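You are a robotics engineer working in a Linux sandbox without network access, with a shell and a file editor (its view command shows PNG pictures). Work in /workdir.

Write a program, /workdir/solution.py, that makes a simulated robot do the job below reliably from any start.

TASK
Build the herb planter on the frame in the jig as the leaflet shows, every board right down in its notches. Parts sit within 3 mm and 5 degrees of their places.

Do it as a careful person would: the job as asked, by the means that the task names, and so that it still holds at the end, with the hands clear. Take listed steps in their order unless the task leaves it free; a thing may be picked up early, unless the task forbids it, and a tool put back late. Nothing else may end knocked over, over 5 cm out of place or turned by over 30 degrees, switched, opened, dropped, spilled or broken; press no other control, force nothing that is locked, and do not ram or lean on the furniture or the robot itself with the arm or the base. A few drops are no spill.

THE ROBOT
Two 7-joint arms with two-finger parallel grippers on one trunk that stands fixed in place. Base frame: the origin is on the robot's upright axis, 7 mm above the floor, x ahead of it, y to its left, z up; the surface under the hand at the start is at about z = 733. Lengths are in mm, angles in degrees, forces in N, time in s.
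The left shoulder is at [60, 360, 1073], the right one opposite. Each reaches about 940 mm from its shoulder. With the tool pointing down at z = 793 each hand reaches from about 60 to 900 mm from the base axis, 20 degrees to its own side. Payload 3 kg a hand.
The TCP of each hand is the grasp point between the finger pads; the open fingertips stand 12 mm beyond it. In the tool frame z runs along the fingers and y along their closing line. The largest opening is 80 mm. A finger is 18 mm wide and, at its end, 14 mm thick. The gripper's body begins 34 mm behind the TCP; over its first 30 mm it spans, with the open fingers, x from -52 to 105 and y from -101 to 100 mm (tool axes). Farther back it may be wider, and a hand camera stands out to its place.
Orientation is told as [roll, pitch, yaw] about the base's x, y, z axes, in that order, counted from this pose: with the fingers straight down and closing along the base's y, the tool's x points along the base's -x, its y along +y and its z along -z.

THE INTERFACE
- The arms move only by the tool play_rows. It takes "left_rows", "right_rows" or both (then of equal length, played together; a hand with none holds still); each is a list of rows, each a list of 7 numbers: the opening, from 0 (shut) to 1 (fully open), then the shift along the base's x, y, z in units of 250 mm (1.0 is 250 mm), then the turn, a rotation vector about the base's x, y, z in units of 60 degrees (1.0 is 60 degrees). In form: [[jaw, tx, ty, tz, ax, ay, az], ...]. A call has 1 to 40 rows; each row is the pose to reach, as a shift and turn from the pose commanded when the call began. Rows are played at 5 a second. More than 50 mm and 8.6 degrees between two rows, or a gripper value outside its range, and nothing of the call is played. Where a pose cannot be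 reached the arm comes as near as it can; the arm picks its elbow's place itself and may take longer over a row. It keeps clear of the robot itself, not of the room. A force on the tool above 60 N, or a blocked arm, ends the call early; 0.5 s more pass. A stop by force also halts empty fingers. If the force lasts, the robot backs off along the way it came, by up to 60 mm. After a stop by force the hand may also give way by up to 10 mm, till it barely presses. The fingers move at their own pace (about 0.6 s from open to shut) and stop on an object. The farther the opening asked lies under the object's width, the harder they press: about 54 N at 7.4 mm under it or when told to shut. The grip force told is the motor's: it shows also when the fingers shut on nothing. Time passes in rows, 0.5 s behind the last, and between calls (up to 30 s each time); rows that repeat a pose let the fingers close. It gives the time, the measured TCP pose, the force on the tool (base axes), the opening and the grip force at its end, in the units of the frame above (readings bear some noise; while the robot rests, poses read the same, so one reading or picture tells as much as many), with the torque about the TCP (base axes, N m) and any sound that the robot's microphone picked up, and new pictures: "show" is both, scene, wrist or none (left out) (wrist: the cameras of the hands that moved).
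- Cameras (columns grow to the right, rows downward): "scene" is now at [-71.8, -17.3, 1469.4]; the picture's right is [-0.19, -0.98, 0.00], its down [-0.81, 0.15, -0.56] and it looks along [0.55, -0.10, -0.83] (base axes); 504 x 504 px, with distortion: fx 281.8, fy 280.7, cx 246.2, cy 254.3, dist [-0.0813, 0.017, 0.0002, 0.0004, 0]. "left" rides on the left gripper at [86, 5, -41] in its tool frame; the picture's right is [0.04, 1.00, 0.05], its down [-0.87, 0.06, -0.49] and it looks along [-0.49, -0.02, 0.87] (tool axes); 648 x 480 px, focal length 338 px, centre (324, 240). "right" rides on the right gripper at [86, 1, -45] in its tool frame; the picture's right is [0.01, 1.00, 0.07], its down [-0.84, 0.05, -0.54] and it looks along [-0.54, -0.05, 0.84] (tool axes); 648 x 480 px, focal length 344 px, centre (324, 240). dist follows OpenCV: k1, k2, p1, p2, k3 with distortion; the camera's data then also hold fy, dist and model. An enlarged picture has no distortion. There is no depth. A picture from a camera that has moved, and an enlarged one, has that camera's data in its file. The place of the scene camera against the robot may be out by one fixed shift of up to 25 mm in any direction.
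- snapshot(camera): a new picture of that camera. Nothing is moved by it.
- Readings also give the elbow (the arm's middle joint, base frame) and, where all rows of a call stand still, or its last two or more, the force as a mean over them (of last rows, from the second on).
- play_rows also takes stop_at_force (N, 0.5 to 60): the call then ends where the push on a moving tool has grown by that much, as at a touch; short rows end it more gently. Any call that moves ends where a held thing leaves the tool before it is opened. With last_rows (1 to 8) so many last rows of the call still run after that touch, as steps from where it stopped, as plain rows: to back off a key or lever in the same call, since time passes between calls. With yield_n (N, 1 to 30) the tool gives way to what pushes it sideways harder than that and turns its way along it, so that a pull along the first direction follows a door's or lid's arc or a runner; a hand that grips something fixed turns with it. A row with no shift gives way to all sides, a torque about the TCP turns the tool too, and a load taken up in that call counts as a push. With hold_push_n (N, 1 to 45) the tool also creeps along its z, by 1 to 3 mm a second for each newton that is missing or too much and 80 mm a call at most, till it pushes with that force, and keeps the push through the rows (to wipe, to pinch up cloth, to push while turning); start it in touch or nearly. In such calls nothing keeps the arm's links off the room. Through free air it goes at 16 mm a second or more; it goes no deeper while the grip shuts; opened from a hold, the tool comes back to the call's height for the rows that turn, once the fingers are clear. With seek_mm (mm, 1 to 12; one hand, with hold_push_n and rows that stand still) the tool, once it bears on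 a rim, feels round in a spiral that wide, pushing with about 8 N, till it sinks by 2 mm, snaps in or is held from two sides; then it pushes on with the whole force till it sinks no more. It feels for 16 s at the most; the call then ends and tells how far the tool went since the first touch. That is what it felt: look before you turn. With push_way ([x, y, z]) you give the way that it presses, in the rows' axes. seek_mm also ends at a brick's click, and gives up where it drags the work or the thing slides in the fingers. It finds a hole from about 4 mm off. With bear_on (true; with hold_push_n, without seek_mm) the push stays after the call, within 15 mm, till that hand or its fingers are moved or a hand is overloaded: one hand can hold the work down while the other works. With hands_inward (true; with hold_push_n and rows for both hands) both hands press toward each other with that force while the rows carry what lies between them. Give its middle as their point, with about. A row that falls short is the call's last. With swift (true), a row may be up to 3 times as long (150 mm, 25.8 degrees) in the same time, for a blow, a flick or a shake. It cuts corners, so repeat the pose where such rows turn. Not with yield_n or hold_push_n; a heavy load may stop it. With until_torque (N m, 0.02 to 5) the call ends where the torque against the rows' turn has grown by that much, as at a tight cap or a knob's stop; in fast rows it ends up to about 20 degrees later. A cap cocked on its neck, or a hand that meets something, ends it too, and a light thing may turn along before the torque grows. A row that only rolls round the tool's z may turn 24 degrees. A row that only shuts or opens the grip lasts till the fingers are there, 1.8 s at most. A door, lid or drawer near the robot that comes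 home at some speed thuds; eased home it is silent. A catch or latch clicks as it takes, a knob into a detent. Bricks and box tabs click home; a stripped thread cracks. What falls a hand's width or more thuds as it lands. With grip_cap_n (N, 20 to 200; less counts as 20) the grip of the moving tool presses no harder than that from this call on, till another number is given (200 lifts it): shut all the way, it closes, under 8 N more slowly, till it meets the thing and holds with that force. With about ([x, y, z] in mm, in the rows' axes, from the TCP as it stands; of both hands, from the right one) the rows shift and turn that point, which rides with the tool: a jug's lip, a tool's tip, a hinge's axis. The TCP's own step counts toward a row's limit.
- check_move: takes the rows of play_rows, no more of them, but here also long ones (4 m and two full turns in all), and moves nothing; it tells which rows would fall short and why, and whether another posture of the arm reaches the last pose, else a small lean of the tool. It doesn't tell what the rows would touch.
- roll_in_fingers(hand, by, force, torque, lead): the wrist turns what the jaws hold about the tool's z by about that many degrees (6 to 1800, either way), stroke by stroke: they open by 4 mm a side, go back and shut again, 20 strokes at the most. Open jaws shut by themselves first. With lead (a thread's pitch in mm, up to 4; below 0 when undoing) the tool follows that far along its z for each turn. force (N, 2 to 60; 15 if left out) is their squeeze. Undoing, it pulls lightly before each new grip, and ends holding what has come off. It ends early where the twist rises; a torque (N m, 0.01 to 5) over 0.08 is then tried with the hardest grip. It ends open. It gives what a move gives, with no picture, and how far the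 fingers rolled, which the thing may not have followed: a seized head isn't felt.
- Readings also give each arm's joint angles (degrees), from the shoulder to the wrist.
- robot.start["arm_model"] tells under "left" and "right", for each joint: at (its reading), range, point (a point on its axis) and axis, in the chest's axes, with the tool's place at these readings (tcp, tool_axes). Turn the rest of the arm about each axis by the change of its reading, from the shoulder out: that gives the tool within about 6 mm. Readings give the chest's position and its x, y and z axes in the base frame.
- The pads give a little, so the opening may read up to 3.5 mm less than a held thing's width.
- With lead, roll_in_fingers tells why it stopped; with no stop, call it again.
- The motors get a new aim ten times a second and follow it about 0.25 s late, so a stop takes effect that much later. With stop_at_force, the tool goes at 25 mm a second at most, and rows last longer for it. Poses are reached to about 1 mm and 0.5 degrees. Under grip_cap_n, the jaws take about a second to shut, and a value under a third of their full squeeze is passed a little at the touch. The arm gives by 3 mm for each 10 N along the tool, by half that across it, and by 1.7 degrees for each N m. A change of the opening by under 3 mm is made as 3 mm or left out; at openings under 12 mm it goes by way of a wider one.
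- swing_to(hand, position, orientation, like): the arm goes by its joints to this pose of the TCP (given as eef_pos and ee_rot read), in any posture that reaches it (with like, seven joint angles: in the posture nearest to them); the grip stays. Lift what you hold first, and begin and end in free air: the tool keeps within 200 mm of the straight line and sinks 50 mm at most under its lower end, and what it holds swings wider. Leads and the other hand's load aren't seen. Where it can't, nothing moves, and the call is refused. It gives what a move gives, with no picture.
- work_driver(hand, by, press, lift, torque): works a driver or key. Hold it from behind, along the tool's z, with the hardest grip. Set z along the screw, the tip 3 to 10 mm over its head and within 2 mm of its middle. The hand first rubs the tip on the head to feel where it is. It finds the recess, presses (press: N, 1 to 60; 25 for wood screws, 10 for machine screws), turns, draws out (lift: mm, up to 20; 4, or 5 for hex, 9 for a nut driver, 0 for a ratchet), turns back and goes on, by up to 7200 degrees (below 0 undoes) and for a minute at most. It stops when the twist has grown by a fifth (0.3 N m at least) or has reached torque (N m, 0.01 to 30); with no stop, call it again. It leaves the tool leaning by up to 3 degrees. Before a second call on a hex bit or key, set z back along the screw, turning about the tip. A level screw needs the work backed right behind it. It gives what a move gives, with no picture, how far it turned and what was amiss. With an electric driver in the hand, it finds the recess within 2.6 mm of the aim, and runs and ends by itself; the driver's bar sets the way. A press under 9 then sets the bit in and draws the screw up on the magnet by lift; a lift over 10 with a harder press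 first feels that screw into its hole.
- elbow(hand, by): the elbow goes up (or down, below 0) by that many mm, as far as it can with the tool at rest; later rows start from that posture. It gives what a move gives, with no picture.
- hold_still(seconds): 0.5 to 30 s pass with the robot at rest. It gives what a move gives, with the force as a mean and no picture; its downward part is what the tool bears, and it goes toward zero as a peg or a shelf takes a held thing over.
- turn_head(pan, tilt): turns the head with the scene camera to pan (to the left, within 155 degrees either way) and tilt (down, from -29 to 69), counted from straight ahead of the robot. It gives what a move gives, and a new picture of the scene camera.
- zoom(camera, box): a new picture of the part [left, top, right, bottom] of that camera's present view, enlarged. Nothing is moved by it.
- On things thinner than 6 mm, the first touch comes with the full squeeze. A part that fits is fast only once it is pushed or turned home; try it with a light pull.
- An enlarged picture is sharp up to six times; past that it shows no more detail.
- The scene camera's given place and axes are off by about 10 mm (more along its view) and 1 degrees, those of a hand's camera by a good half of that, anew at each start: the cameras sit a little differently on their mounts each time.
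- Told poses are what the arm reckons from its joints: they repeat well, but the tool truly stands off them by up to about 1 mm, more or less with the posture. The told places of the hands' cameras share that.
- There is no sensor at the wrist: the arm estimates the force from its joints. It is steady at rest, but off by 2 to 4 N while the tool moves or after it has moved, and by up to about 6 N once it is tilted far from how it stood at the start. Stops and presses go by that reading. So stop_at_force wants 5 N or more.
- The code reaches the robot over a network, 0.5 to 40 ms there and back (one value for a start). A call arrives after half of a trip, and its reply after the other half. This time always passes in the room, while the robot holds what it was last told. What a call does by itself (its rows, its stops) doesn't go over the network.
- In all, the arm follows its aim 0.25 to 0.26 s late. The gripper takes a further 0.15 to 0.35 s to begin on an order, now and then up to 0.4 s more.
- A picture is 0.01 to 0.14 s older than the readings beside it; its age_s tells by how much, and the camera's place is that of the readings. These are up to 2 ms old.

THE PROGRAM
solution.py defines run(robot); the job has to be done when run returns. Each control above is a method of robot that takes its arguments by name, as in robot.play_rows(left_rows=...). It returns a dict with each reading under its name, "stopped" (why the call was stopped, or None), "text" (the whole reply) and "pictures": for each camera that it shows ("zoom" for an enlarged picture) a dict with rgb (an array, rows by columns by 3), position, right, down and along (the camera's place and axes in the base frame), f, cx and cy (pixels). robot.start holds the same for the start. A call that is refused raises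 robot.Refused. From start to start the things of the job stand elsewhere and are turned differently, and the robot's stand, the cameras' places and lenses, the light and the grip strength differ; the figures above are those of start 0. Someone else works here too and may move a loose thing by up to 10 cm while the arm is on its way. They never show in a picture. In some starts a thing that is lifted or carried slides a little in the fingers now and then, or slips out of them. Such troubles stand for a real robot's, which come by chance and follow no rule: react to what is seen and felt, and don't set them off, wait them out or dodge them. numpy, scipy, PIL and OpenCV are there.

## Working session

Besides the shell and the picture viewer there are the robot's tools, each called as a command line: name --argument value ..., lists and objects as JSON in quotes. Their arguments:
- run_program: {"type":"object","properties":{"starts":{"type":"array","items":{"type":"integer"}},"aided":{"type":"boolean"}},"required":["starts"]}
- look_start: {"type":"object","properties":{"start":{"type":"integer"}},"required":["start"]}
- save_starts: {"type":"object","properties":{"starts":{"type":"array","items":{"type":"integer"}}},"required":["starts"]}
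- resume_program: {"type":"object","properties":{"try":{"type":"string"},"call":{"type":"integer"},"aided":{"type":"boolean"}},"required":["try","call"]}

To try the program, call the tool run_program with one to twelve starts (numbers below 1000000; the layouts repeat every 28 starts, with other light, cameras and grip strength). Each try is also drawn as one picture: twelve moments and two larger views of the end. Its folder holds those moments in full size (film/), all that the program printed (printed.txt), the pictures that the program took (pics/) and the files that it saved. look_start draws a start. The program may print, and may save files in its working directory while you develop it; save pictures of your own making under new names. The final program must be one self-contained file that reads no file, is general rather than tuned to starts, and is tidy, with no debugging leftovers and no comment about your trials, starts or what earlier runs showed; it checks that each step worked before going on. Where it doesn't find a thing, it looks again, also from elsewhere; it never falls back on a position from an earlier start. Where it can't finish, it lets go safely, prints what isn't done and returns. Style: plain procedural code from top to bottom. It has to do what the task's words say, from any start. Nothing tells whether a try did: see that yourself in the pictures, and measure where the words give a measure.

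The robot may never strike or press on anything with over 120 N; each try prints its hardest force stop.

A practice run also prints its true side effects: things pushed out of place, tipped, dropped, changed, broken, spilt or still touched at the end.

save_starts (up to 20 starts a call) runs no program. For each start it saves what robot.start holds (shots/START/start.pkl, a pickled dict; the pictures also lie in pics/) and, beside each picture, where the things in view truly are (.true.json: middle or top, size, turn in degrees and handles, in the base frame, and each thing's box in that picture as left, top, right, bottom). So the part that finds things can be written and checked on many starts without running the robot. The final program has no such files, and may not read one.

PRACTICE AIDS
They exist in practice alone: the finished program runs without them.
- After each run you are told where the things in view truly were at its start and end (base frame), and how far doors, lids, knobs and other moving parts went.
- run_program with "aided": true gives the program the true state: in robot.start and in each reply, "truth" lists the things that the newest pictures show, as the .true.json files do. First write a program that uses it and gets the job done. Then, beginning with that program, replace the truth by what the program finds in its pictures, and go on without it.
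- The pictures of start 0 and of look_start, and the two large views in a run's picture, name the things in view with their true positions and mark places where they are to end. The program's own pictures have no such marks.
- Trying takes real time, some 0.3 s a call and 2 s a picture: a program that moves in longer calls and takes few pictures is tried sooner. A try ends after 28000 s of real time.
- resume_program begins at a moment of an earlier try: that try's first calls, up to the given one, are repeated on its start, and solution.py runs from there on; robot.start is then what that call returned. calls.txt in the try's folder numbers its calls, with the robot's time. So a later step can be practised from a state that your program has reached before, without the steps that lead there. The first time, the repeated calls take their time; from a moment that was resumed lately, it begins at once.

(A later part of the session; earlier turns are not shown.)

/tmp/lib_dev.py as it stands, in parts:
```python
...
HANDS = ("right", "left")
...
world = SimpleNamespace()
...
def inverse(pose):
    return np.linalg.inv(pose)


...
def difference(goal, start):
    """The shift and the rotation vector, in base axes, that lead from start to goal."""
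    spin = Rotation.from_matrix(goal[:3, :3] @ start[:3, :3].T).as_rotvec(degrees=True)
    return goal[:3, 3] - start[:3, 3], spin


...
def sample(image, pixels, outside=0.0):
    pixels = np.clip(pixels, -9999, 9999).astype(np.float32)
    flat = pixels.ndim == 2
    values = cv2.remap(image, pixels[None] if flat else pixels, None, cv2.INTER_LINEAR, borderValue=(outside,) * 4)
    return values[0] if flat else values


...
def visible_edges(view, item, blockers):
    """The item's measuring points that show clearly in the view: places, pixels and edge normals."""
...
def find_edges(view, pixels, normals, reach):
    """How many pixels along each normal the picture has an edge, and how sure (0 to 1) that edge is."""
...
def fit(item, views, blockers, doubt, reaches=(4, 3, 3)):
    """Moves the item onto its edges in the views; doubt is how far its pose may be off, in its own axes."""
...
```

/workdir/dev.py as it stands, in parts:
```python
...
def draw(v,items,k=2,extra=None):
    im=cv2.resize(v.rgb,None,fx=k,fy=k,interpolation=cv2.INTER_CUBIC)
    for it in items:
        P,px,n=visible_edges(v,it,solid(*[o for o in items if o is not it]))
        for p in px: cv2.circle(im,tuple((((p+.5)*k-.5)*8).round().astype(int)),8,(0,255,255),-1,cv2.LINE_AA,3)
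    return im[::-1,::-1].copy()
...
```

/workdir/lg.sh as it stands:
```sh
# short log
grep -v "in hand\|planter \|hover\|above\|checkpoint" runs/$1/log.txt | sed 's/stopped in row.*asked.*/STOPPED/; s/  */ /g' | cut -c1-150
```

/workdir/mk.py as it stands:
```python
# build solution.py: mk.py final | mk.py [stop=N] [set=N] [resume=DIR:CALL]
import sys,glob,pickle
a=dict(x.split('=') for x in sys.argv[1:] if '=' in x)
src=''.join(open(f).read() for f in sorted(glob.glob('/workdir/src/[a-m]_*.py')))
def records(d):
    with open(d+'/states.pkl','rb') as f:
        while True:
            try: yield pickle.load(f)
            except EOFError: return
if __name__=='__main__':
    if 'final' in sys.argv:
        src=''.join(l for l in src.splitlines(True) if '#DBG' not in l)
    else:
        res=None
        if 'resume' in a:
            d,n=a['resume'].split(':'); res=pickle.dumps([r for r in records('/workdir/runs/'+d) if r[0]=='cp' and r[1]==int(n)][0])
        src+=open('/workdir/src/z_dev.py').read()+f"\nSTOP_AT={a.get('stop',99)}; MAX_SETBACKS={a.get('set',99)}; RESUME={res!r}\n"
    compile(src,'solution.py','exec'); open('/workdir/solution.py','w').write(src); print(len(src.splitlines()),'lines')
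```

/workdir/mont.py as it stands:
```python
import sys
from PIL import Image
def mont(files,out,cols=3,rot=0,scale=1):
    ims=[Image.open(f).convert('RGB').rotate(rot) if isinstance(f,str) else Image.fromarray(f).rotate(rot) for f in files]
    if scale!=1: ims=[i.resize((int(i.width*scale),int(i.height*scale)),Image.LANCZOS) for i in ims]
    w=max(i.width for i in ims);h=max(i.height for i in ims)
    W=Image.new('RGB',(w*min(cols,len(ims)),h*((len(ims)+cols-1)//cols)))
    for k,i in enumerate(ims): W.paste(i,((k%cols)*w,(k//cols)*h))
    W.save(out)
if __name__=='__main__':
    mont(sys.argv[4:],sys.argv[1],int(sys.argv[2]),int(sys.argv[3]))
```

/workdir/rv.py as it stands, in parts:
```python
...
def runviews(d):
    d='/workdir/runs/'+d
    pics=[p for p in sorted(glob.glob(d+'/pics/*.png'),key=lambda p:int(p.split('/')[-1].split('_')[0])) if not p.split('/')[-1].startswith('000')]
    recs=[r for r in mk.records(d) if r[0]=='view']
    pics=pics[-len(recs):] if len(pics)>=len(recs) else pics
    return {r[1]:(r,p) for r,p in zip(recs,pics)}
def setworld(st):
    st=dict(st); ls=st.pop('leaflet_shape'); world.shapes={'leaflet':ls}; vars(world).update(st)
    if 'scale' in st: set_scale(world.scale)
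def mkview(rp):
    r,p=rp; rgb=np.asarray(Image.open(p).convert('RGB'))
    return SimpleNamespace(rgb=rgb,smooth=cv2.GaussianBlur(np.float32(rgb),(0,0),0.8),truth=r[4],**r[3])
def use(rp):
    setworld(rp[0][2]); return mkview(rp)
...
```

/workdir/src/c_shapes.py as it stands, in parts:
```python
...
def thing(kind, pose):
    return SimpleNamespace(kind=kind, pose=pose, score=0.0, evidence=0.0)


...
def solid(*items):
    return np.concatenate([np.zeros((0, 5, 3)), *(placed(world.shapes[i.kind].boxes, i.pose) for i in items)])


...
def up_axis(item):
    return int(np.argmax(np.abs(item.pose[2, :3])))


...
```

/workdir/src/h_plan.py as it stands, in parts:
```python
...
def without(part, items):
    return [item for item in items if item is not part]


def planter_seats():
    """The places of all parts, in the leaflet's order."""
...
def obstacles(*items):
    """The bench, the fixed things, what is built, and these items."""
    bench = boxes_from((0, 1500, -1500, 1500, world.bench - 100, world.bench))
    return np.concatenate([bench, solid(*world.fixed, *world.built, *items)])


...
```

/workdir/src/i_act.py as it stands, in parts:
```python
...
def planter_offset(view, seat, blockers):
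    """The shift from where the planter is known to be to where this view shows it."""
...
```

```bash
cd /workdir && bash lg.sh 011_start2 | head -80; bash lg.sh 011_start18 | head -14;  bash lg.sh 011_start1 | grep -v "feel\|grip [0-9]\|confirm" | head -50
```

```text
 49 68.8 loose [3, 6, 6, 2, 2] [0.65 0.75 0.76]
 51 68.8 SLIDE right slat [ 907.85 -483.17 767.37] [ 0.5 -0.4 -0.77] [-60. 0. 0.]
 53 88.2 confirm slat [ 0.96 0.12 0. -0. 0. -0.16] 0.61 False
 55 91.8 feel [ 0.99 -0.04 5.03 -0. -0.25 -0.02] [1.9, -1.3, 6.9] None
 56 95.1 slid [ 2.09 0.86 2.9 -0.01 -0.38 0.04] [6.4, -1.4, 12.5] None
 57 96.8 SETBACK the right hand was stopped: out of reach
 96 146.0 loose [3, 6, 6, 2, 2] [0.71 0.73 0.73]
 100 146.0 SLIDE right cap [ 917.46 -253.32 767.37] [ 0.59 -0.25 -0.77] [-40. -69.28 0. ]
 102 161.5 confirm cap [ 0.2 0.37 -0. -0. -0. -0.21] 0.78 False
 104 165.0 feel [ 1.04 0.15 5.03 0.02 -0.34 -0.02] [-2.3, -2.5, 10.7] None
 105 168.9 slid [ 0.74 0.23 2.8 0.09 -0.37 -0.06] [3.1, 1.6, 10.0] None
 106 170.6 SETBACK the right hand was stopped: out of reach
 145 220.3 loose [3, 6, 6, 2, 2] [0.71 0.73 0.73]
 150 220.3 PICK right cap 2 [ 877.03 -322.55 744.69] grip [-55.41 1.05 9.96] jaw 38.91 cost 8.69 True
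 152 236.3 confirm cap [-0.34 -0.11 -0. -0. 0. 0.04] 0.81 False
 154 239.6 feel [-0.25 -0.41 0. -0.01 -0.09 -0.1 ] [0.6, -1.2, -2.9] None
 155 240.9 grip 28.9 28.91 62.7 [0.8, -0.9, -1.5]
 157 242.2 SET DOWN [ 395.75 -558.4 755.11]
 159 247.6 feel [ 0.75 0. 1.49 -0.01 0.06 0.19] [0.5, 0.5, 3.8] None
 165 250.2 PICK right slat 2 [ 804.25 -420.93 744.68] grip [22.17 0. 6.79] jaw 54.55 cost 7.25 False
 167 253.7 confirm slat [-0.32 -0.01 0. 0. -0. 0.04] 0.73 False
 169 256.8 feel [ 0.17 -0.63 -0.18 0.09 -0.04 -0.23] [0.1, 0.5, -0.9] None
 170 258.6 grip 37.7 38.55 63.1 [0.1, 0.6, -0.8]
 172 259.9 SET DOWN [ 395.34 -318.68 751.46]
 174 265.1 feel [ 0.46 -0.02 1.04 0.01 -0.23 0.07] [-0.8, 0.4, 0.7] None
 180 267.9 PICK right slat 2 [ 376.45 -328.58 744.69] grip [ 0. 0. 15.72] jaw 54.55 cost 5.38 True
 182 269.5 confirm slat [-0.6 -0.18 -0. -0. 0. 0.01] 0.74 False
 184 272.8 feel [-0.15 0.05 -0.1 0.04 0.13 0.1 ] [0.2, -1.3, -2.2] None
 185 274.1 grip 37.0 38.55 63.4 [0.3, -1.3, -2.4]
 192 282.1 feel [ 0.99 0.14 3.11 0.12 -0.12 -0.11] [-0.3, 0.4, 4.4] None
 195 285.3 SEATED slat 0 [-0.2 0.23 0.23] [-0.11 -0.13 0.11] 0.68
 197 285.3 PICK right slat 2 [ 847.76 -482.71 744.69] grip [11.08 0. 6.79] jaw 54.55 cost 3.45 True
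 199 289.9 confirm slat [ 0.29 -0.35 0. -0. -0. 0.05] 0.73 False
 201 293.0 feel [-0.03 -0.07 0.32 0. 0.01 0. ] [-0.4, 2.2, 0.7] None
 202 294.8 grip 37.7 38.55 63.0 [-0.5, 2.1, 1.0]
 210 305.3 feel [ 1.11 0.32 3.06 -0.01 -0.11 -0.04] [0.5, 0.5, 3.4] None
 213 308.5 SEATED slat 1 [0.28 0.75 0.5 ] [-0.16 0.4 -0.14] 0.74
 213 308.5 PICK right slat 2 [ 806.98 -558.63 744.68] grip [-0. -0. 15.72] jaw 54.55 cost 6.16 True
 215 311.5 confirm slat [ 0.17 -0.32 0. 0. -0. 0.07] 0.73 False
 217 314.6 feel [ 0.85 0.16 0.4 0.08 -0.06 0.03] [0.7, -0.2, -0.2] None
 218 316.4 grip 37.0 38.55 63.0 [0.7, 0.1, -0.4]
 225 324.6 feel [ 0.87 -0.05 2.66 -0.15 -0.13 -0.12] [1.4, 0.0, 4.4] None
 228 327.8 SEATED slat 2 [0.14 0.07 0.43] [-0.17 0.12 -0.12] 0.67
 228 327.8 PICK right long 2 [708.51 -43.02 755.99] grip [-27.26 0. 16.08] jaw 29.49 cost 3.74 True
 231 334.2 confirm long [ 0.6 0.15 0. -0. 0. 0. ] 0.73 False
 233 337.4 feel [-0.22 0.36 -0.12 -0.28 -0.09 0.19] [0.0, 0.4, 0.8] None
 234 338.7 grip 12.6 13.49 63.4 [0.3, -0.9, -0.2]
 241 348.9 feel [ 0.42 -0.07 4.58 0.3 -0.03 -0.27] [-0.3, 0.9, 7.3] None
 248 356.7 feel [ 0.91 0.61 4.33 0.64 -0.02 -0.02] [-3.8, -0.5, 7.7] None
 251 360.1 SEATED long 3 [-0.86 -0.09 4.33] [-0.11 0.9 0.15] 0.73
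 251 360.1 SETBACK the part is not down in its place
 252 363.7 END 3
 43 64.7 loose [3, 6, 6, 2, 2] [0.64 0.67 0.7 ]
 43 64.7 SLIDE right cap [ 876.24 -123.96 775.91] [ 0.62 -0.15 -0.77] [-25. -43.3 0. ]
 46 84.7 confirm cap [ 0.85 0.33 -0. -0. 0. 0.05] 0.82 False
 48 88.2 feel [ 0.72 -0.27 3.29 -0.12 -0.18 -0.12] [0.0, -0.6, 1.1] None
 49 90.9 slid [ 0.92 2.14 3. 0.3 -0.07 0.4 ] [1.9, 2.3, 5.7] None
 51 92.7 confirm cap [-1.2 -0.1 -0. -0. -0. 2.24] 0.44 False
 51 92.7 PICK right slat 2 [ 802.81 -286.74 753.41] grip [ 0. 0. 15.66] jaw 53.62 cost 6.03 True
 53 97.5 confirm slat [ 0.41 -0.51 -0. -0. -0. -0.06] 0.73 False
 55 100.6 feel [ 0.28 -0.65 0.32 0.1 -0.01 -0.14] [0.5, -1.2, 0.0] None
 56 102.4 grip 36.2 37.62 53.5 [0.4, -1.0, 0.0]
 63 111.6 feel [ 0.6 0.6 3.07 -0.12 -0.11 0.23] [-2.1, -2.8, 3.5] None
 66 114.8 SEATED slat 0 [-0.36 0.19 0.74] [0.11 0.34 0.38] 0.72
 70 114.8 PICK right slat 2 [ 772.18 -482.7 753.41] grip [ 0. -0. 6.98] jaw 53.62 cost 2.38 True
 72 118.3 confirm slat [-0.11 0.39 -0. 0. 0. -0.21] 0.68 False
 49 70.1 loose [3, 6, 6, 2, 2] [0.7 0.72 0.72]
 51 70.1 SLIDE right cap [ 875.03 -208.33 762.48] [ 0.61 -0.21 -0.77] [ -0. -150. 0.]
 57 101.6 slid [ 0.46 0.62 2.8 0.15 -0.26 -0.2 ] [1.0, -2.8, 15.7] None
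 58 103.3 SETBACK the right hand was stopped: out of reach
 97 153.4 loose [3, 6, 6, 2, 2] [0.7 0.74 0.74]
 101 153.4 SLIDE right cap [ 874.18 -355.58 762.47] [ 0.56 -0.32 -0.77] [ -0. -140. 0.]
 107 179.1 slid [ 0.25 -1.54 2.3 0.05 0.09 -0.16] [-2.4, -1.8, 17.5] None
 108 180.8 SETBACK the right hand was stopped: out of reach
 147 231.6 loose [3, 6, 6, 2, 2] [0.71 0.72 0.72]
 151 231.6 PICK right cap 2 [ 874.36 -496.84 738.89] grip [-25.6 2.55 8.8 ] jaw 42.25 cost 11.52 True
 158 254.2 SET DOWN [ 403.02 -695.06 750.35]
 164 262.7 PICK right slat 2 [ 798.32 -444.5 738.9 ] grip [ 0. -0. 15.97] jaw 58.99 cost 5.17 True
 180 285.1 SEATED slat 0 [-0.15 0.05 0.17] [-0.17 0.2 0.03] 0.76
 180 285.1 PICK right slat 2 [ 798.73 -590.74 738.91] grip [0. 0. 5.9] jaw 58.99 cost 2.56 True
 195 306.7 SEATED slat 1 [-0.02 0.01 -0.2 ] [-0.35 -0.13 -0.1 ] 0.73
 195 306.7 PICK right slat 2 [ 581.27 -745.08 738.91] grip [ 0. 0. 15.97] jaw 58.99 cost 4.8 True
 210 328.5 SEATED slat 2 [0.18 0.53 0.15] [-0.27 0.13 0.23] 0.74
 210 328.5 PICK right long 2 [ 629.07 -362.6 751.49] grip [-30. 0. 16.13] jaw 31.05 cost 2.96 True
 247 372.8 SET DOWN [ 588.66 -716. 772.8 ]
 251 380.7 PICK right long 2 [589.28 -32.77 751.45] grip [-41.61 0. 11.91] jaw 31.05 cost 3.46 True
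 266 403.3 SEATED long 3 [-0.1 0.5 0.67] [-0.05 -0.39 -0.07] 0.67
 266 403.3 PICK right long 2 [ 387.38 -171.15 751.46] grip [-30. 0. 16.13] jaw 31.05 cost 2.94 True
 302 448.9 SEATED long 4 [0.02 0.38 1.58] [-0.12 -0.08 -0.09] 0.64
 302 448.9 PICK right short 2 [656.56 12.1 751.46] grip [-1.85 0. 16.48] jaw 31.05 cost 2.0 True
 317 468.7 SEATED short 5 [-0.05 0.44 0.88] [ 0.15 0.57 -0.44] 0.74
 317 468.7 PICK right short 2 [ 628.72 -414.52 751.49] grip [-1.85 -0. 16.48] jaw 25.05 cost 1.81 True
 332 487.6 SEATED short 6 [ 0.81 -0.16 -0.72] [ 0.29 -0.27 -0.64] 0.67
 332 487.6 PICK right long 2 [ 399.17 -399.31 751.49] grip [-27.3 0. 8.72] jaw 31.05 cost 1.69 True
 381 539.8 SET DOWN [ 401.52 -415.32 765.33]
 385 546.9 PICK right long 2 [ 413.58 -394.42 751.48] grip [-27.3 0. 8.72] jaw 31.05 cost 1.69 True
 435 601.4 SEATED long 7 [0.16 1.21 1.98] [ 0.47 -1.12 -0.13] 0.62
 435 601.4 PICK left long 2 [654.18 172.59 751.46] grip [-26.19 0. 12.19] jaw 31.05 cost 2.36 True
 451 625.7 SEATED long 8 [-0.2 -0.77 0.68] [-0.79 0.01 -0.22] 0.65
 451 625.7 PICK right short 2 [ 619.07 -464.13 751.49] grip [-1.85 0. 16.48] jaw 31.05 cost 1.58 True
 474 657.1 SEATED short 9 [-0.78 -0.68 1.29] [-0.24 -0.34 -0.39] 0.64
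 474 657.1 PICK left short 2 [648.67 86.76 751.46] grip [-1.85 0. 16.48] jaw 21.05 cost 2.36 True
 491 684.2 SEATED short 10 [0.88 0.08 0.14] [ 0.9 -0.94 0.42] 0.58
 491 684.2 PICK right long 2 [ 595.53 -579.75 751.49] grip [-27.3 -0. 8.72] jaw 31.05 cost 1.73 True
 541 744.0 SET DOWN [ 401.62 -415.48 764.05]
 545 751.4 PICK right long 2 [ 412.7 -394.58 751.48] grip [-27.3 -0. 8.72] jaw 31.05 cost 1.69 True
 594 802.6 SET DOWN [ 401.4 -414.19 768.36]
 598 810.1 PICK right long 2 [ 413. -393.6 751.48] grip [-27.3 -0. 8.72] jaw 31.05 cost 1.69 True
 647 863.8 SET DOWN [ 401.14 -414.86 767.65]
 651 871.4 PICK right long 2 [ 413.3 -394.7 751.48] grip [-27.3 -0. 8.72] jaw 31.05 cost 1.69 True
 700 924.4 SET DOWN [ 401.1 -414.69 768.15]
 704 932.0 PICK right long 2 [ 412.97 -394.64 751.48] grip [-27.3 0. 8.72] jaw 31.05 cost 1.69 True
 753 985.2 SET DOWN [ 401.51 -415.72 763.24]
 757 992.5 PICK right long 2 [ 412.31 -394.18 751.48] grip [-27.3 0. 8.72] jaw 31.05 cost 1.69 True
 806 1046.1 SET DOWN [ 401.25 -415.09 765.98]
 810 1053.4 PICK right long 2 [ 413.37 -394.48 751.48] grip [-27.3 0. 8.72] jaw 31.05 cost 1.69 True
```

```bash
cd /workdir && sed 's/stopped in row.*asked.*/STOPPED/; s/  */ /g' runs/011_start1/log.txt | awk '$1>=175 && $1<=400' | cut -c1-130 | grep -v "checkpoint\|hover"; sed 's/stopped in row.*asked.*/STOPPED/; s/  */ /g' runs/011_start2/log.txt | awk '$1>=220 && $1<=400' | cut -c1-130
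```

```text
 175 279.0 in hand [-0.04 0.04 0.12 0.15 0.16 -0.15] 0.7
 175 279.0 planter [-0.16 -0.22 0.48 -0.07 -0.12 0.03] 0.65
 176 280.2 above [-0.43 -0.19 0.14 -0.12 -0.24 -0.33]
 177 281.9 feel [ 0.67 0.31 3.49 -0.01 -0.14 0.07] [2.8, -0.6, 5.3] None
 180 285.1 planter [ 0.06 -0.15 0.59 -0.04 -0.05 0.01] 0.75
 180 285.1 SEATED slat 0 [-0.15 0.05 0.17] [-0.17 0.2 0.03] 0.76
 180 285.1 PICK right slat 2 [ 798.73 -590.74 738.91] grip [0. 0. 5.9] jaw 58.99 cost 2.56 True
 182 289.4 confirm slat [-0.17 0.11 -0. -0. 0. 0.13] 0.75 False
 184 292.8 feel [-0.16 0.12 -0. 0.19 0.25 -0.04] [1.2, 0.1, 0.2] None
 185 294.6 grip 42.3 42.99 31.2 [1.2, 0.1, 0.2]
 188 299.5 in hand [ 0.93 -0.03 0.65 -0.1 -0.31 -0.05] 0.69
 190 300.6 in hand [ 0.07 0.01 -0.09 -0.29 0.07 -0.01] 0.72
 190 300.6 planter [ 0.01 0.08 0.33 0.03 -0.07 -0.01] 0.59
 191 301.8 above [-0.06 0.25 0.03 -0.02 -0.17 -0.08]
 192 303.5 feel [ 1.04 0.15 3.68 -0.02 -0.17 -0.08] [1.5, 0.0, 10.4] None
 195 306.7 planter [ 0.46 0.28 0.6 -0.06 -0.04 0. ] 0.74
 195 306.7 SEATED slat 1 [-0.02 0.01 -0.2 ] [-0.35 -0.13 -0.1 ] 0.73
 195 306.7 PICK right slat 2 [ 581.27 -745.08 738.91] grip [ 0. 0. 15.97] jaw 58.99 cost 4.8 True
 197 310.5 confirm slat [ 0.35 0.26 0. -0. -0. -0.16] 0.76 False
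 199 313.8 feel [ 0.28 -0.38 0.52 0.09 0.2 -0.05] [0.9, -0.4, 0.8] None
 200 315.6 grip 41.9 42.99 30.9 [0.9, -0.4, 0.8]
 203 320.5 in hand [ 0.2 0.04 0.2 0.1 0.34 -0.02] 0.77
 205 321.8 in hand [-0.05 -0.01 -0.04 0.18 0.01 0. ] 0.74
 205 321.8 planter [ 0.47 0.3 0.77 -0.01 -0. 0.06] 0.59
 206 323.0 above [-0.18 -0.45 -0.07 0.12 0.05 0.18]
 207 324.7 feel [ 0.72 0.65 3.18 -0.18 -0.05 0.18] [-1.2, -0.5, 8.2] None
 210 328.5 planter [ 0.52 0.21 0.66 -0.08 -0.02 0.08] 0.77
 210 328.5 SEATED slat 2 [0.18 0.53 0.15] [-0.27 0.13 0.23] 0.74
 210 328.5 PICK right long 2 [ 629.07 -362.6 751.49] grip [-30. 0. 16.13] jaw 31.05 cost 2.96 True
 212 330.5 confirm long [-0.28 -0.18 -0. -0. -0. -0.07] 0.69 False
 214 333.7 feel [ 0.05 -0.01 0.29 0. 0.11 -0.04] [0.1, -0.1, 0.5] None
 215 335.0 grip 14.4 15.05 31.1 [0.0, -0.3, 0.4]
 218 339.8 in hand [-0.04 -0.36 -0.04 0.03 0.42 0.51] 0.52
 220 341.0 in hand [-0.11 -0.25 0.76 -0.05 0.56 0.16] 0.54
 220 341.0 planter [ 0.01 0.59 0.6 -0.01 0.06 0.02] 0.78
 221 342.1 above [ 0.04 0.29 -0.32 -0.19 -0.16 -0.31]
 222 345.4 feel [ 0.14 -0.81 5.67 0.41 0.12 0.08] [-5.6, -1.6, 12.0] None
 225 348.6 in hand [ 0.08 0.1 -0.66 0.21 -3.12 -0.59] 0.49
 227 349.7 in hand [ 0.15 0.23 -0.86 0.2 -0.46 -0.1 ] 0.53
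 227 349.7 planter [ 0.53 0.33 0.64 -0. 0.01 0.06] 0.8
 228 350.9 above [-0.34 -0.07 -0.66 0.09 -0.21 0.01]
 229 354.2 feel [ 0.26 0.73 5.33 -0.31 0.07 0.02] [-2.9, -0.6, 11.0] None
 232 356.6 in hand [-0.41 0.14 -0.41 -0.11 0.52 0.11] 0.57
 234 357.8 in hand [-0.19 -0.11 0.5 -0.12 0.43 0.07] 0.6
 234 357.8 planter [0.89 0.13 0.43 0.02 0.01 0.08] 0.78
 235 358.9 above [-0.34 0.17 0.04 -0.06 0.13 0.14]
 236 362.2 feel [ 0.26 0.87 5.23 0.24 -0.15 0.13] [-3.0, 1.4, 10.8] None
 239 364.6 in hand [-0.15 0.04 0.28 -0.06 0.53 -0.06] 0.58
 241 365.8 in hand [-0.12 -0.18 0.89 0.12 0.27 0.1 ] 0.6
 241 365.8 planter [ 0.84 0.41 0.42 -0.01 -0.08 0.12] 0.72
 242 366.9 above [ 0.3 0.2 0.16 0.22 0.05 -0.36]
 243 370.4 feel [ 0.2 0.4 6.05 0.62 0.14 -0.09] [0.0, -1.8, 0.8] STOPPED
 246 372.8 in hand [-0.48 -0.48 3. 0.2 1.47 0.22] 0.58
 247 372.8 in hand [-0.1 -0.21 1.07 -0.02 0.59 0.12] 0.54
 247 372.8 SET DOWN [ 588.66 -716. 772.8 ]
 249 378.5 feel [ 0.14 0.4 8.1 -0.02 -0.52 -0.14] [0.8, 0.0, 1.0] STOPPED
 251 380.7 PICK right long 2 [589.28 -32.77 751.45] grip [-41.61 0. 11.91] jaw 31.05 cost 3.46 True
 253 385.1 confirm long [ 0.9 -0.3 0. -0. 0. -0.13] 0.69 False
 255 388.3 feel [-0.16 0.08 -0.28 -0.02 0.19 0.15] [0.6, 0.2, -0.2] None
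 256 389.6 grip 14.6 15.05 30.5 [0.7, 0.5, -0.2]
 259 394.2 in hand [-0.28 -0.18 0.2 -0.08 -0.31 -0.08] 0.59
 261 395.4 in hand [-0.15 -0.14 -0.99 0.01 0.52 -0.06] 0.58
 261 395.4 planter [ 0.46 0.4 0.38 -0.02 -0.06 0.02] 0.72
 262 396.5 above [-0.12 0. -0.05 -0.36 -0.08 0.1 ]
 263 399.8 feel [ 0.68 0.2 2.44 -0.36 -0.18 0.03] [0.0, -0.1, 4.6] None
 266 403.3 planter [ 0.41 0.17 0.42 -0.02 -0.06 0.14] 0.73
 266 403.3 SEATED long 3 [-0.1 0.5 0.67] [-0.05 -0.39 -0.07] 0.67
 266 403.3 PICK right long 2 [ 387.38 -171.15 751.46] grip [-30. 0. 16.13] jaw 31.05 cost 2.94 True
 268 406.4 confirm long [ 0.55 0.05 -0. 0. -0. -0.01] 0.7 False
 270 409.7 feel [ 0.42 0.02 0.52 -0.07 0.28 0.13] [-0.2, 1.6, -0.1] None
 271 411.0 grip 14.4 15.05 31.1 [-0.1, 1.5, -0.1]
 274 415.4 in hand [ 0.5 0.17 1.18 -0.01 -0.76 -0.11] 0.56
 276 416.6 in hand [ 0.14 0.08 0.88 0.02 -0.27 0.02] 0.57
 276 416.6 planter [ 0.79 0.58 0.42 0.01 -0.04 0.05] 0.68
 277 417.7 above [-0.07 0.09 -0.46 0.36 -0.16 -0.22]
 278 421.1 feel [ 0.03 0.29 5.24 0.56 -0.16 0.18] [-1.4, 0.3, 0.3] STOPPED
 281 423.6 in hand [-0.03 -0.02 -0.45 0.04 -0.04 0.01] 0.54
 283 424.7 in hand [ 0.02 -0.04 0.17 0.05 -0.04 -0.03] 0.55
 283 424.7 planter [ 0.51 0.59 0.42 0.02 -0.04 0.03] 0.68
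 284 425.9 above [ 0.03 -0.02 -0.06 0.04 0.03 0.16]
 285 429.4 feel [ 0.33 -0.32 4.94 0.44 0.03 -0.24] [-0.7, 0.0, 1.1] STOPPED
 288 431.8 in hand [ 0.08 0.22 0.3 -0.1 -0.23 0.2 ] 0.58
 290 432.9 in hand [ 0.12 -0.04 0.76 -0.08 -0.33 -0.02] 0.58
 290 432.9 planter [ 0.99 0.61 0.39 0.01 -0.04 -0.04] 0.68
 291 434.1 above [-0.25 0.14 0.01 -0. -0.07 0.07]
 292 437.5 feel [ 0.35 0.24 5.61 0.5 -0.07 0.07] [0.2, 0.5, 1.5] STOPPED
 295 439.9 in hand [-0.08 -0.1 -0.99 0.06 0.02 -0.03] 0.53
 297 441.1 in hand [-0.01 -0.09 -0.05 0.05 0.09 -0.07] 0.55
 297 441.1 planter [ 0.79 0.79 0.54 0.01 -0.04 -0.05] 0.69
 298 442.2 above [ 0.57 -0.3 -0.34 -0.12 0.05 0.08]
 299 445.5 feel [0.07 0.8 4.46 0.18 0.05 0.08] [-2.2, 1.9, 10.6] None
 302 448.9 planter [ 1.45 0.4 0.58 0.09 -0.08 0.1 ] 0.66
 302 448.9 SEATED long 4 [0.02 0.38 1.58] [-0.12 -0.08 -0.09] 0.64
 302 448.9 PICK right short 2 [656.56 12.1 751.46] grip [-1.85 0. 16.48] jaw 31.05 cost 2.0 True
 304 452.2 confirm short [ 0.12 -0.21 0. 0. -0. -0.1 ] 0.64 False
 306 455.3 feel [-0.71 0.23 0.38 -0.08 -0.12 0.06] [1.2, -1.4, 0.5] None
 307 456.6 grip 15.0 15.05 31.3 [1.3, -1.6, 0.5]
 310 460.4 in hand [ 1.14 0.15 0.6 -0.02 -1.27 0.11] 0.66
 312 461.6 in hand [ 0.07 0.03 0.14 0. -0.17 0.04] 0.65
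 312 461.6 planter [ 0.5 -1.02 0.48 -0.11 -0.05 0.09] 0.73
 313 462.7 above [ 0.55 -0.2 -0.32 -0.02 0.22 -0.17]
 314 465.4 feel [ 0.65 0.6 4.38 -0.02 -0.68 -0.17] [-2.0, -0.8, 8.3] None
 317 468.7 planter [ 0.26 -0.8 0.36 -0.21 -0.13 -0.03] 0.71
 317 468.7 SEATED short 5 [-0.05 0.44 0.88] [ 0.15 0.57 -0.44] 0.74
 317 468.7 PICK right short 2 [ 628.72 -414.52 751.49] grip [-1.85 -0. 16.48] jaw 25.05 cost 1.81 True
 319 470.4 confirm short [-0.04 0.12 0. 0. -0. -0.03] 0.67 False
 321 473.6 feel [-0.01 -0.05 0.05 -0.03 0.2 0.24] [0.5, -0.3, 0.1] None
 322 475.0 grip 15.0 15.05 31.1 [0.6, -0.3, 0.1]
 325 479.3 in hand [ 0.87 0.24 0.97 0.09 -1.36 0.22] 0.59
 327 480.5 in hand [ 0.08 0.17 0.12 0.29 -0.18 0.13] 0.58
 327 480.5 planter [ 0.13 -0.79 1.13 0. -0. -0.08] 0.61
 328 481.6 above [-0.37 0.3 0.08 0.16 -0.34 -0.27]
 329 484.3 feel [ 0.73 0.5 3.63 -0.03 -0.43 -0.03] [-1.1, -0.3, 7.8] None
 332 487.6 planter [-0.19 -0.69 0.8 -0.01 -0.04 0.05] 0.6
 332 487.6 SEATED short 6 [ 0.81 -0.16 -0.72] [ 0.29 -0.27 -0.64] 0.67
 332 487.6 PICK right long 2 [ 399.17 -399.31 751.49] grip [-27.3 0. 8.72] jaw 31.05 cost 1.69 True
 334 490.6 confirm long [ 0.37 0.49 -0. 0. -0. -0.09] 0.61 False
 336 493.7 feel [ 0.83 -0.22 0.07 -0.1 0.31 0.02] [-0.3, -0.5, 0.7] None
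 337 495.0 grip 15.0 15.05 30.6 [-0.3, -0.5, 0.7]
 340 499.4 in hand [ 0.48 0.15 1.58 0.17 -0.51 -0.14] 0.53
 342 500.5 in hand [ 0.11 0.13 0.73 -0.03 -0.24 0.06] 0.54
 342 500.5 planter [ 0.66 0.3 0.46 -0.06 -0.05 -0.04] 0.65
 343 501.7 above [ 0.19 -0.52 -0.23 -0.02 0.08 -0.19]
 344 504.4 feel [ 0.79 0.38 4.96 0.48 -0.02 0.05] [-0.1, -1.6, 8.0] None
 347 506.6 in hand [ 0.14 0.23 0.78 0.13 -0.41 0.07] 0.53
 349 507.8 in hand [ 0.09 0.15 0.69 -0.07 -0.31 0.1 ] 0.54
 349 507.8 planter [ 0.93 0.26 0.52 0.02 0.02 -0.17] 0.69
 350 508.9 above [-0.17 -0.07 -0.09 0.03 -0.24 0.1 ]
 351 511.6 feel [ 0.73 -0.17 6. 0.63 -0.24 0.2 ] [-1.3, -0.8, 12.8] None
 354 513.9 in hand [ 0.36 0.49 2.15 -0.13 -1.33 0.24] 0.5
 356 515.0 in hand [ 0.24 0.35 1.74 -0.3 -0.96 0.28] 0.51
 356 515.0 planter [ 0.99 0.23 0.19 -0.01 -0.08 -0.11] 0.61
 357 516.1 above [-0.39 0. 0.27 0.13 0.05 0.05]
 358 518.8 feel [ 0.51 -0.5 9.57 0.53 0.23 0.27] [-3.4, -1.2, 1.9] STOPPED
 361 520.8 in hand [ 0.71 -0.03 1.35 0.24 -1.91 -0.18] 0.59
 363 521.9 in hand [-0.13 -0.13 -0.75 0.15 0.13 -0.09] 0.52
 363 521.9 planter [ 1.38 0.6 0.96 -0.02 0.07 -0.18] 0.66
 364 523.1 above [-0.2 0.46 -0.38 0.06 0.08 0.21]
 365 525.0 feel [ 0.5 0.26 18.61 0.46 0.26 0.43] [-0.9, 0.8, 1.3] STOPPED
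 368 527.0 in hand [ 0.66 0.12 2.19 -0.22 -1.84 -0.05] 0.58
 370 528.2 in hand [-0.24 -0.1 -0.94 -0.19 -0.04 0.15] 0.48
 370 528.2 planter [ 0.72 -0.12 -0.57 -0.09 -0.11 0.08] 0.56
 371 529.3 above [ 0.04 0.46 0.04 -0.08 -0.03 0.17]
 372 531.8 feel [ 0.04 -0.54 10.83 0.52 -0.21 0.16] [0.6, 0.8, 2.1] STOPPED
 375 533.9 in hand [ 0.14 -0.27 -0.99 0.23 -1.28 -0.14] 0.55
 377 535.0 in hand [-0.11 -0.3 -1.07 -0.08 0.34 -0.13] 0.59
 377 535.0 planter [ 1.61 0.55 1.03 0.06 0.16 -0.33] 0.58
 378 536.2 above [ 0.16 0.56 -0.4 -0.42 0.02 0.15]
 379 538.9 feel [-0.14 0.56 6.79 0.48 0.19 0.26] [-2.8, 0.5, 2.2] STOPPED
 381 539.8 in hand [ 0.04 -0.08 -0.18 -0.24 -0.6 0.06] 0.59
 381 539.8 SET DOWN [ 401.52 -415.32 765.33]
 383 544.6 feel [ 0.78 0.32 5.57 0.38 -0.45 -0.17] [-1.1, 2.1, 0.0] STOPPED
 385 546.9 PICK right long 2 [ 413.58 -394.42 751.48] grip [-27.3 0. 8.72] jaw 31.05 cost 1.69 True
 387 548.5 confirm long [-0. -1.22 0. -0. 0. -0.39] 0.63 False
 389 551.5 feel [ 0.17 -0.15 -0.21 0.09 -0.05 0.01] [0.6, 0.5, 0.5] None
 390 552.8 grip 15.0 15.05 30.8 [0.6, 0.5, 0.5]
 393 557.2 in hand [ 0.58 0.11 1.65 0.28 -0.56 -0.1 ] 0.5
 395 558.4 in hand [ 0.14 0.15 0.73 -0.04 -0.14 0.06] 0.52
 395 558.4 planter [ 0.97 0.16 0.18 -0.05 -0.04 -0.08] 0.68
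 396 559.6 above [-0.28 0.34 -0.17 0.23 -0.09 0.2 ]
 397 562.3 feel [ 0.62 -0.06 5.12 0.33 -0.09 0.1 ] [-0.9, -1.2, 7.9] None
 400 564.5 in hand [ 0.22 0.14 1.03 0.02 -0.55 -0.03] 0.53
 221 320.6 in hand [-0.31 -0.01 -0.76 0.01 0.18 -0.02] 0.74
 223 321.7 in hand [-0.01 0.03 0.16 -0.09 -0.16 0.04] 0.59
 223 321.7 planter [ 0.27 0.05 0.48 -0.04 -0.04 -0.11] 0.71
 223 321.7 hover [-0.08 0.24 0.13 -0.13 -0.01 0.16]
 224 322.9 above [ 0.17 0.15 0.26 -0.25 -0.13 -0.12]
 225 324.6 feel [ 0.87 -0.05 2.66 -0.15 -0.13 -0.12] [1.4, 0.0, 4.4] None
 228 327.8 planter [ 0.11 0.01 0.01 -0.01 -0.01 -0.09] 0.76
 228 327.8 SEATED slat 2 [0.14 0.07 0.43] [-0.17 0.12 -0.12] 0.67
 228 327.8 --- checkpoint 3 elbows [-148.1, 412.0, 1318.9] [301.1, -343.0, 1293.3]
 228 327.8 PICK right long 2 [708.51 -43.02 755.99] grip [-27.26 0. 16.08] jaw 29.49 cost 3.74 True
 231 334.2 confirm long [ 0.6 0.15 0. -0. 0. 0. ] 0.73 False
 233 337.4 feel [-0.22 0.36 -0.12 -0.28 -0.09 0.19] [0.0, 0.4, 0.8] None
 234 338.7 grip 12.6 13.49 63.4 [0.3, -0.9, -0.2]
 237 343.5 in hand [ 0.15 -0.19 0.75 0.39 -1.11 -0.4 ] 0.65
 239 344.6 in hand [ 0.13 0.14 0.86 0.18 -0.37 0.06] 0.65
 239 344.6 planter [ 0.59 0.73 0.48 -0.02 0.07 -0.1 ] 0.78
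 239 344.6 hover [ 0.02 0.14 -0.15 -0. -0.12 -0.24]
 240 345.8 above [ 0.32 -0.47 -0.14 0.3 -0.03 -0.17]
 241 348.9 feel [ 0.42 -0.07 4.58 0.3 -0.03 -0.27] [-0.3, 0.9, 7.3] None
 244 351.3 in hand [ 0.15 -0.06 -0.23 0. -0.8 0.05] 0.67
 246 352.4 in hand [ 0.13 0.07 0.48 -0.08 0. 0.06] 0.66
 246 352.4 planter [ 1.15 0.32 0.59 -0.01 0.03 0.03] 0.76
 246 352.4 hover [-0.1 -0.08 0.36 0.19 -0.07 0.22]
 247 353.6 above [-0.59 -0.19 -0.69 0.13 -0.09 -0.19]
 248 356.7 feel [ 0.91 0.61 4.33 0.64 -0.02 -0.02] [-3.8, -0.5, 7.7] None
 251 360.1 planter [ 0.88 0.58 0.27 -0.02 -0.02 0.11] 0.76
 251 360.1 SEATED long 3 [-0.86 -0.09 4.33] [-0.11 0.9 0.15] 0.73
 251 360.1 SETBACK the part is not down in its place
 252 363.7 --- checkpoint 3 elbows [-148.1, 412.0, 1318.9] [-140.8, -331.9, 1329.0]
 252 363.7 END 3
```

```bash
cd /workdir && python rv.py 011_start2 237 251 && cp /tmp/v.png /tmp/v1.png && python rv.py 011_start1 340 356 && python -c "
from PIL import Image; import numpy as np
Image.fromarray(np.vstack([np.asarray(Image.open(f)) for f in ('/tmp/v1.png','/tmp/v.png')])).save('/tmp/v.png')"
```

```text
(no output)
```

View /tmp/v.png

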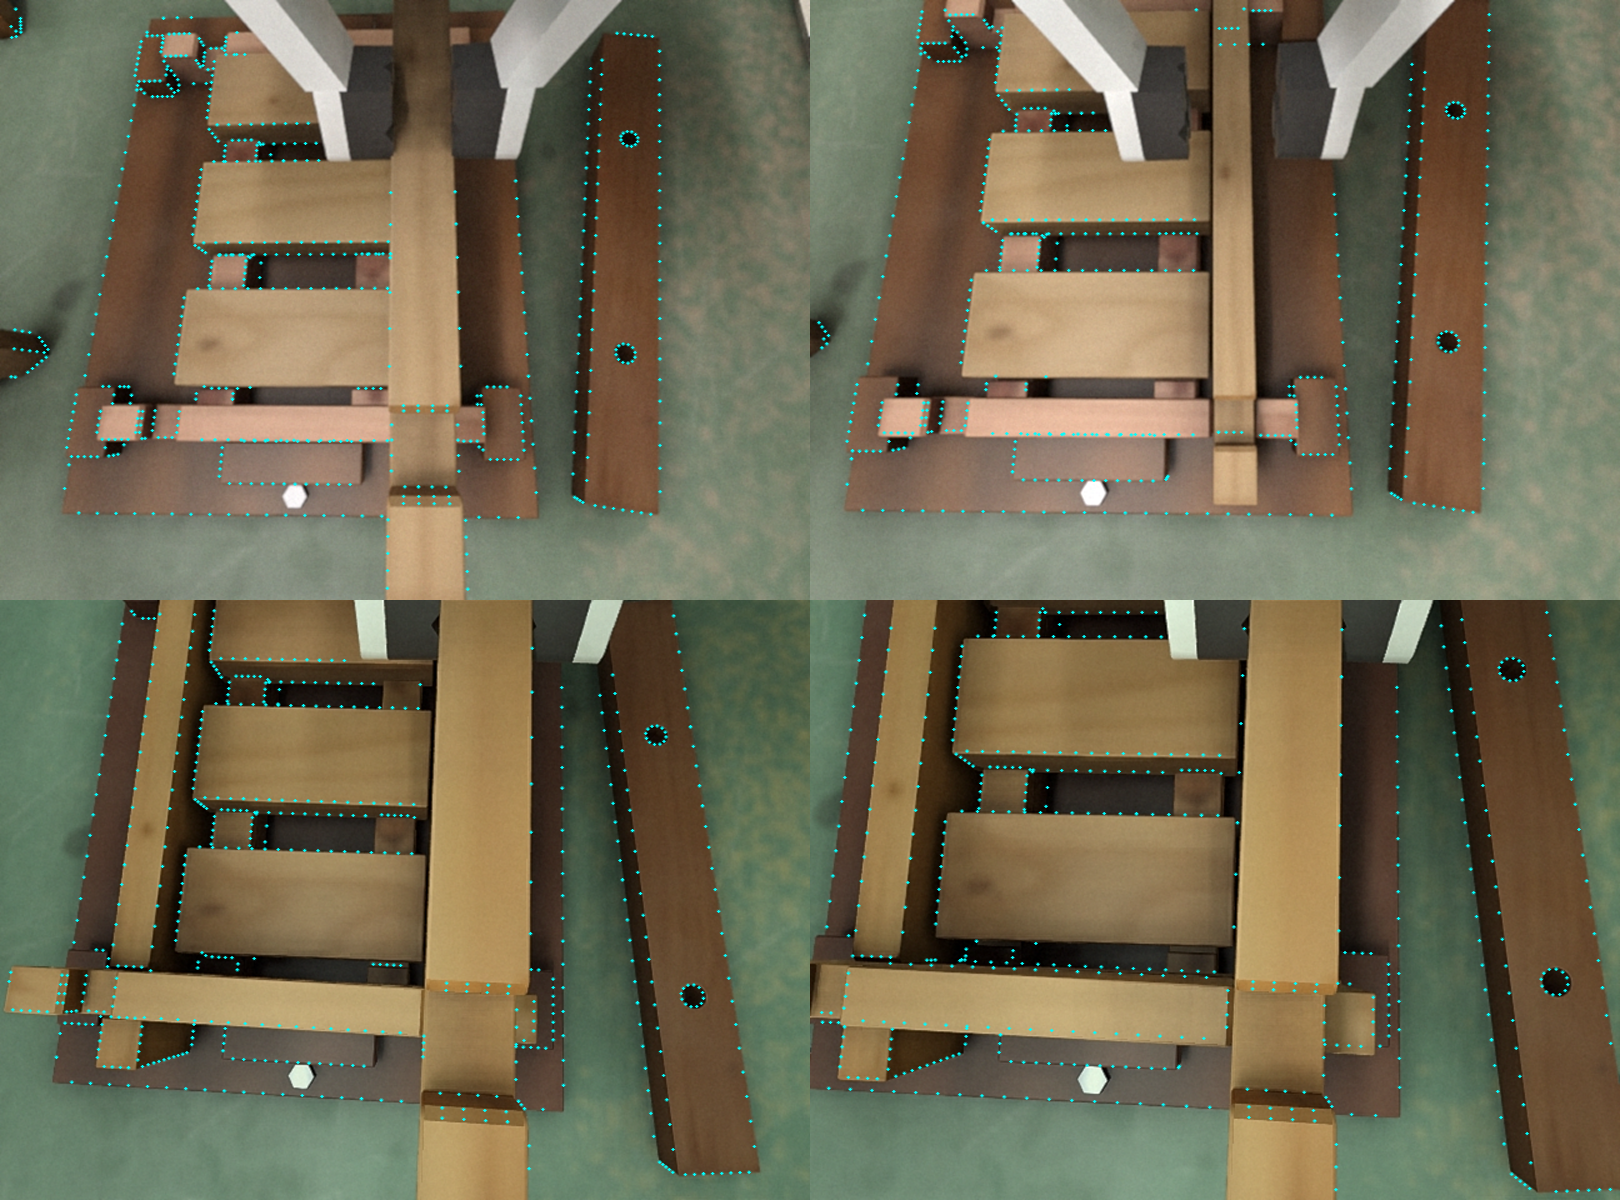

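```bash
cd /workdir && cat > t14.py <<'E'
from rv import *
for run in ('011_start0','011_start1','011_start2','011_start18'):
    R=runviews(run); c0=[c for c in R if 'loose' in R[c][0][2]][0]
    use(R[c0]); views=[mkview(R[c]) for c in R if c<c0]; items=world.fixed[:2]+world.loose
    for hand in HANDS:
      out=[]
      for g in (1,1.6,2.2):
        M=[]
        for v in views:
            if v.hand!=hand: continue
            sm=v.smooth; lin=cv2.GaussianBlur(np.float32(v.rgb/128)**g*128,(0,0),.8)
            for it in world.loose:
                if it.kind not in('long','short') or up_axis(it)!=2: continue
                P,px,n=visible_edges(v,it,solid(*without(it,items)))
                if len(P)<4: continue
                v.smooth=lin; m,su=find_edges(v,px,n,3); v.smooth=sm
                a,b=sample(sm,px+2.5*n).mean(1),sample(sm,px-2.5*n).mean(1)
                c=np.log(b/a); ok=(su>.9)&(abs(m)<1.5)&(abs(c)>.3)
                M+=list((m*np.sign(c))[ok])
        out.append((np.mean(M),np.std(M)))
      print(run,hand,np.array(out).ravel())
R=runviews('011_start1'); v=use(R[340]); im=draw(v,[thing('long',v.tool@world.held['right'].pose)],7)
Image.fromarray(im[1950:3150,2200:3150]).save('/tmp/v.png')
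E
python t14.py
```

```text
011_start0 right [0.1  0.4  0.13 0.41 0.14 0.42]
011_start0 left [0.22 0.4  0.19 0.4  0.16 0.4 ]
011_start1 right [0.14 0.55 0.15 0.55 0.14 0.56]
011_start1 left [0.32 0.48 0.25 0.48 0.18 0.47]
011_start2 right [0.32 0.4  0.29 0.4  0.26 0.41]
011_start2 left [0.11 0.52 0.15 0.52 0.19 0.52]
011_start18 right [0.27 0.47 0.24 0.48 0.21 0.49]
011_start18 left [0.11 0.77 0.09 0.78 0.08 0.8 ]
```

View /tmp/v.png

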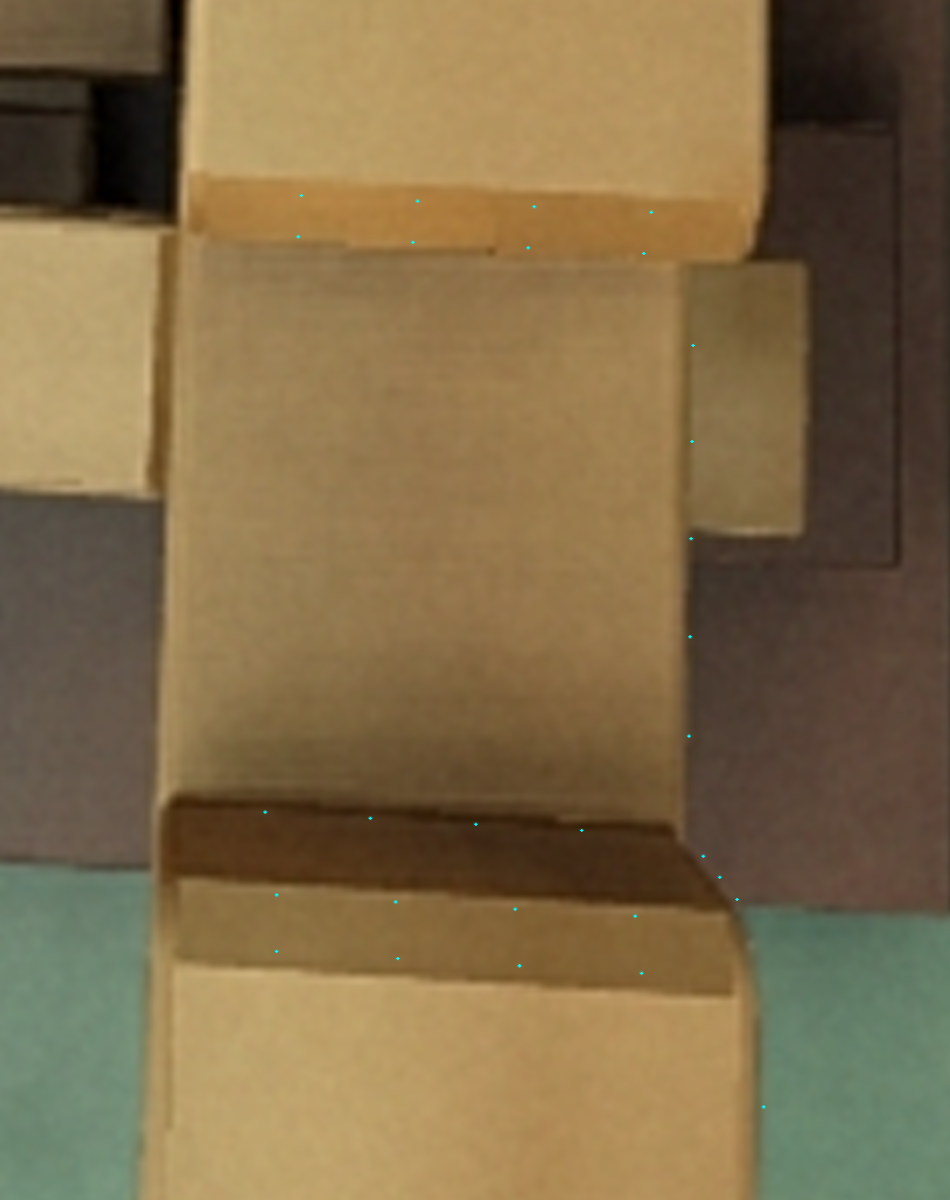

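```bash
cd /workdir && cat > t15.py <<'E'
from rv import *
import dev
cases=[];seated=[]
for run in ('011_start0','011_start1','011_start2'):
    R=runviews(run); cs=list(R); n=0
    for a,b,c in zip(cs,cs[1:],cs[2:]+[None]):
        h=R[b][0][3]['hand']; H=R[b][0][2]['held'][h]; A=R[a][0][2]['held'][h]
        if H and not A and H.kind!='slat' and abs(H.pose[1,1])>.9 and n<9 and R[a][0][3]['hand']==h and H.kind in('long','short'): cases.append((R[b],mkview(R[b]))); n+=1
        if A and not H and A.kind in('long','short') and b-a==5: seated.append((R[b],mkview(R[b])))
for ch,no,th in ((1,15.3,14),(1.5,15.3,14),(1.5,15.2,14),(1.5,15.5,14),(1.7,15.2,14),(1.5,15.2,14.1)):
    dev.CHAMFER,dev.NOTCH,dev.THICK=ch,no,th
    D={'long':[],'short':[]}; S={'long':[],'short':[]}
    for rp,v in cases:
        setworld(rp[0][2]); held=world.held[v.hand]; seen=thing(held.kind,v.tool@held.pose)
        fit(seen,[v],solid(),.5+2*np.array([1,0,1,0,1,0]),reaches=(12,8,5,4,3))
        d=np.concatenate(difference(inverse(v.tool@held.pose)@seen.pose,np.eye(4))); s=np.sign(held.pose[0,0])
        D[held.kind].append([d[0]*s,d[2],d[4]*s,seen.score])
    for rp,v in seated:
        setworld(rp[0][2]); seat=planter_seats()[len(world.built)]
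        dev.note=lambda *a:None
        off=planter_offset(v,seat,solid(seat)); seen=fit(thing(seat.kind,off@seat.pose),[v],obstacles()[1:],[2,2,2,1,2,2],reaches=(7,5,3,3))
        d=np.concatenate(difference(inverse(off@seat.pose)@seen.pose,np.eye(4))); S[seat.kind].append([d[2],seen.score])
    print(ch,no,th,*[(k,np.mean(x,0),np.std(x,0)[:3]) for k,x in D.items()]); print('      seated',*[(k,np.mean(x,0),np.std(x,0)[:1]) for k,x in S.items()])
E
python t15.py | sed 's/array//g'
```

```text
1 15.3 14 ('long', ([-0.19,  0.33,  0.21,  0.55]), ([0.32, 0.51, 0.42])) ('short', ([-0.18, -0.17,  1.17,  0.6 ]), ([0.79, 1.73, 1.38]))
      seated ('long', ([1.58, 0.72]), ([0.98])) ('short', ([0.19, 0.69]), ([0.6]))
1.5 15.3 14 ('long', ([-0.17,  0.6 ,  0.54,  0.69]), ([0.34, 1.1 , 0.89])) ('short', ([ 0.17, -0.66,  0.37,  0.66]), ([0.8 , 1.48, 1.44]))
      seated ('long', ([1.39, 0.73]), ([1.08])) ('short', ([0.2 , 0.72]), ([0.49]))
1.5 15.2 14 ('long', ([-0.16,  0.65,  0.41,  0.69]), ([0.34, 1.  , 0.86])) ('short', ([ 0.13, -0.48,  0.5 ,  0.69]), ([0.8 , 1.56, 1.37]))
      seated ('long', ([1.39, 0.75]), ([1.08])) ('short', ([0.37, 0.73]), ([0.61]))
1.5 15.5 14 ('long', ([-0.19,  0.6 ,  0.85,  0.68]), ([0.35, 1.28, 0.98])) ('short', ([ 0.15, -0.8 ,  0.3 ,  0.63]), ([0.7 , 1.47, 1.49]))
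      seated ('long', ([1.51, 0.72]), ([1.21])) ('short', ([0.07, 0.7 ]), ([0.53]))
1.7 15.2 14 ('long', ([-0.09,  0.28,  0.59,  0.64]), ([0.35, 1.08, 0.84])) ('short', ([ 0.17, -0.71,  0.28,  0.64]), ([0.79, 1.44, 1.51]))
      seated ('long', ([1.3 , 0.71]), ([1.09])) ('short', ([0.09, 0.72]), ([0.33]))
1.5 15.2 14.1 ('long', ([-0.11,  0.39,  0.34,  0.68]), ([0.37, 0.93, 0.84])) ('short', ([ 0.07, -0.66,  0.54,  0.68]), ([0.73, 1.67, 1.35]))
      seated ('long', ([0.89, 0.75]), ([0.98])) ('short', ([0.15, 0.75]), ([0.56]))
```

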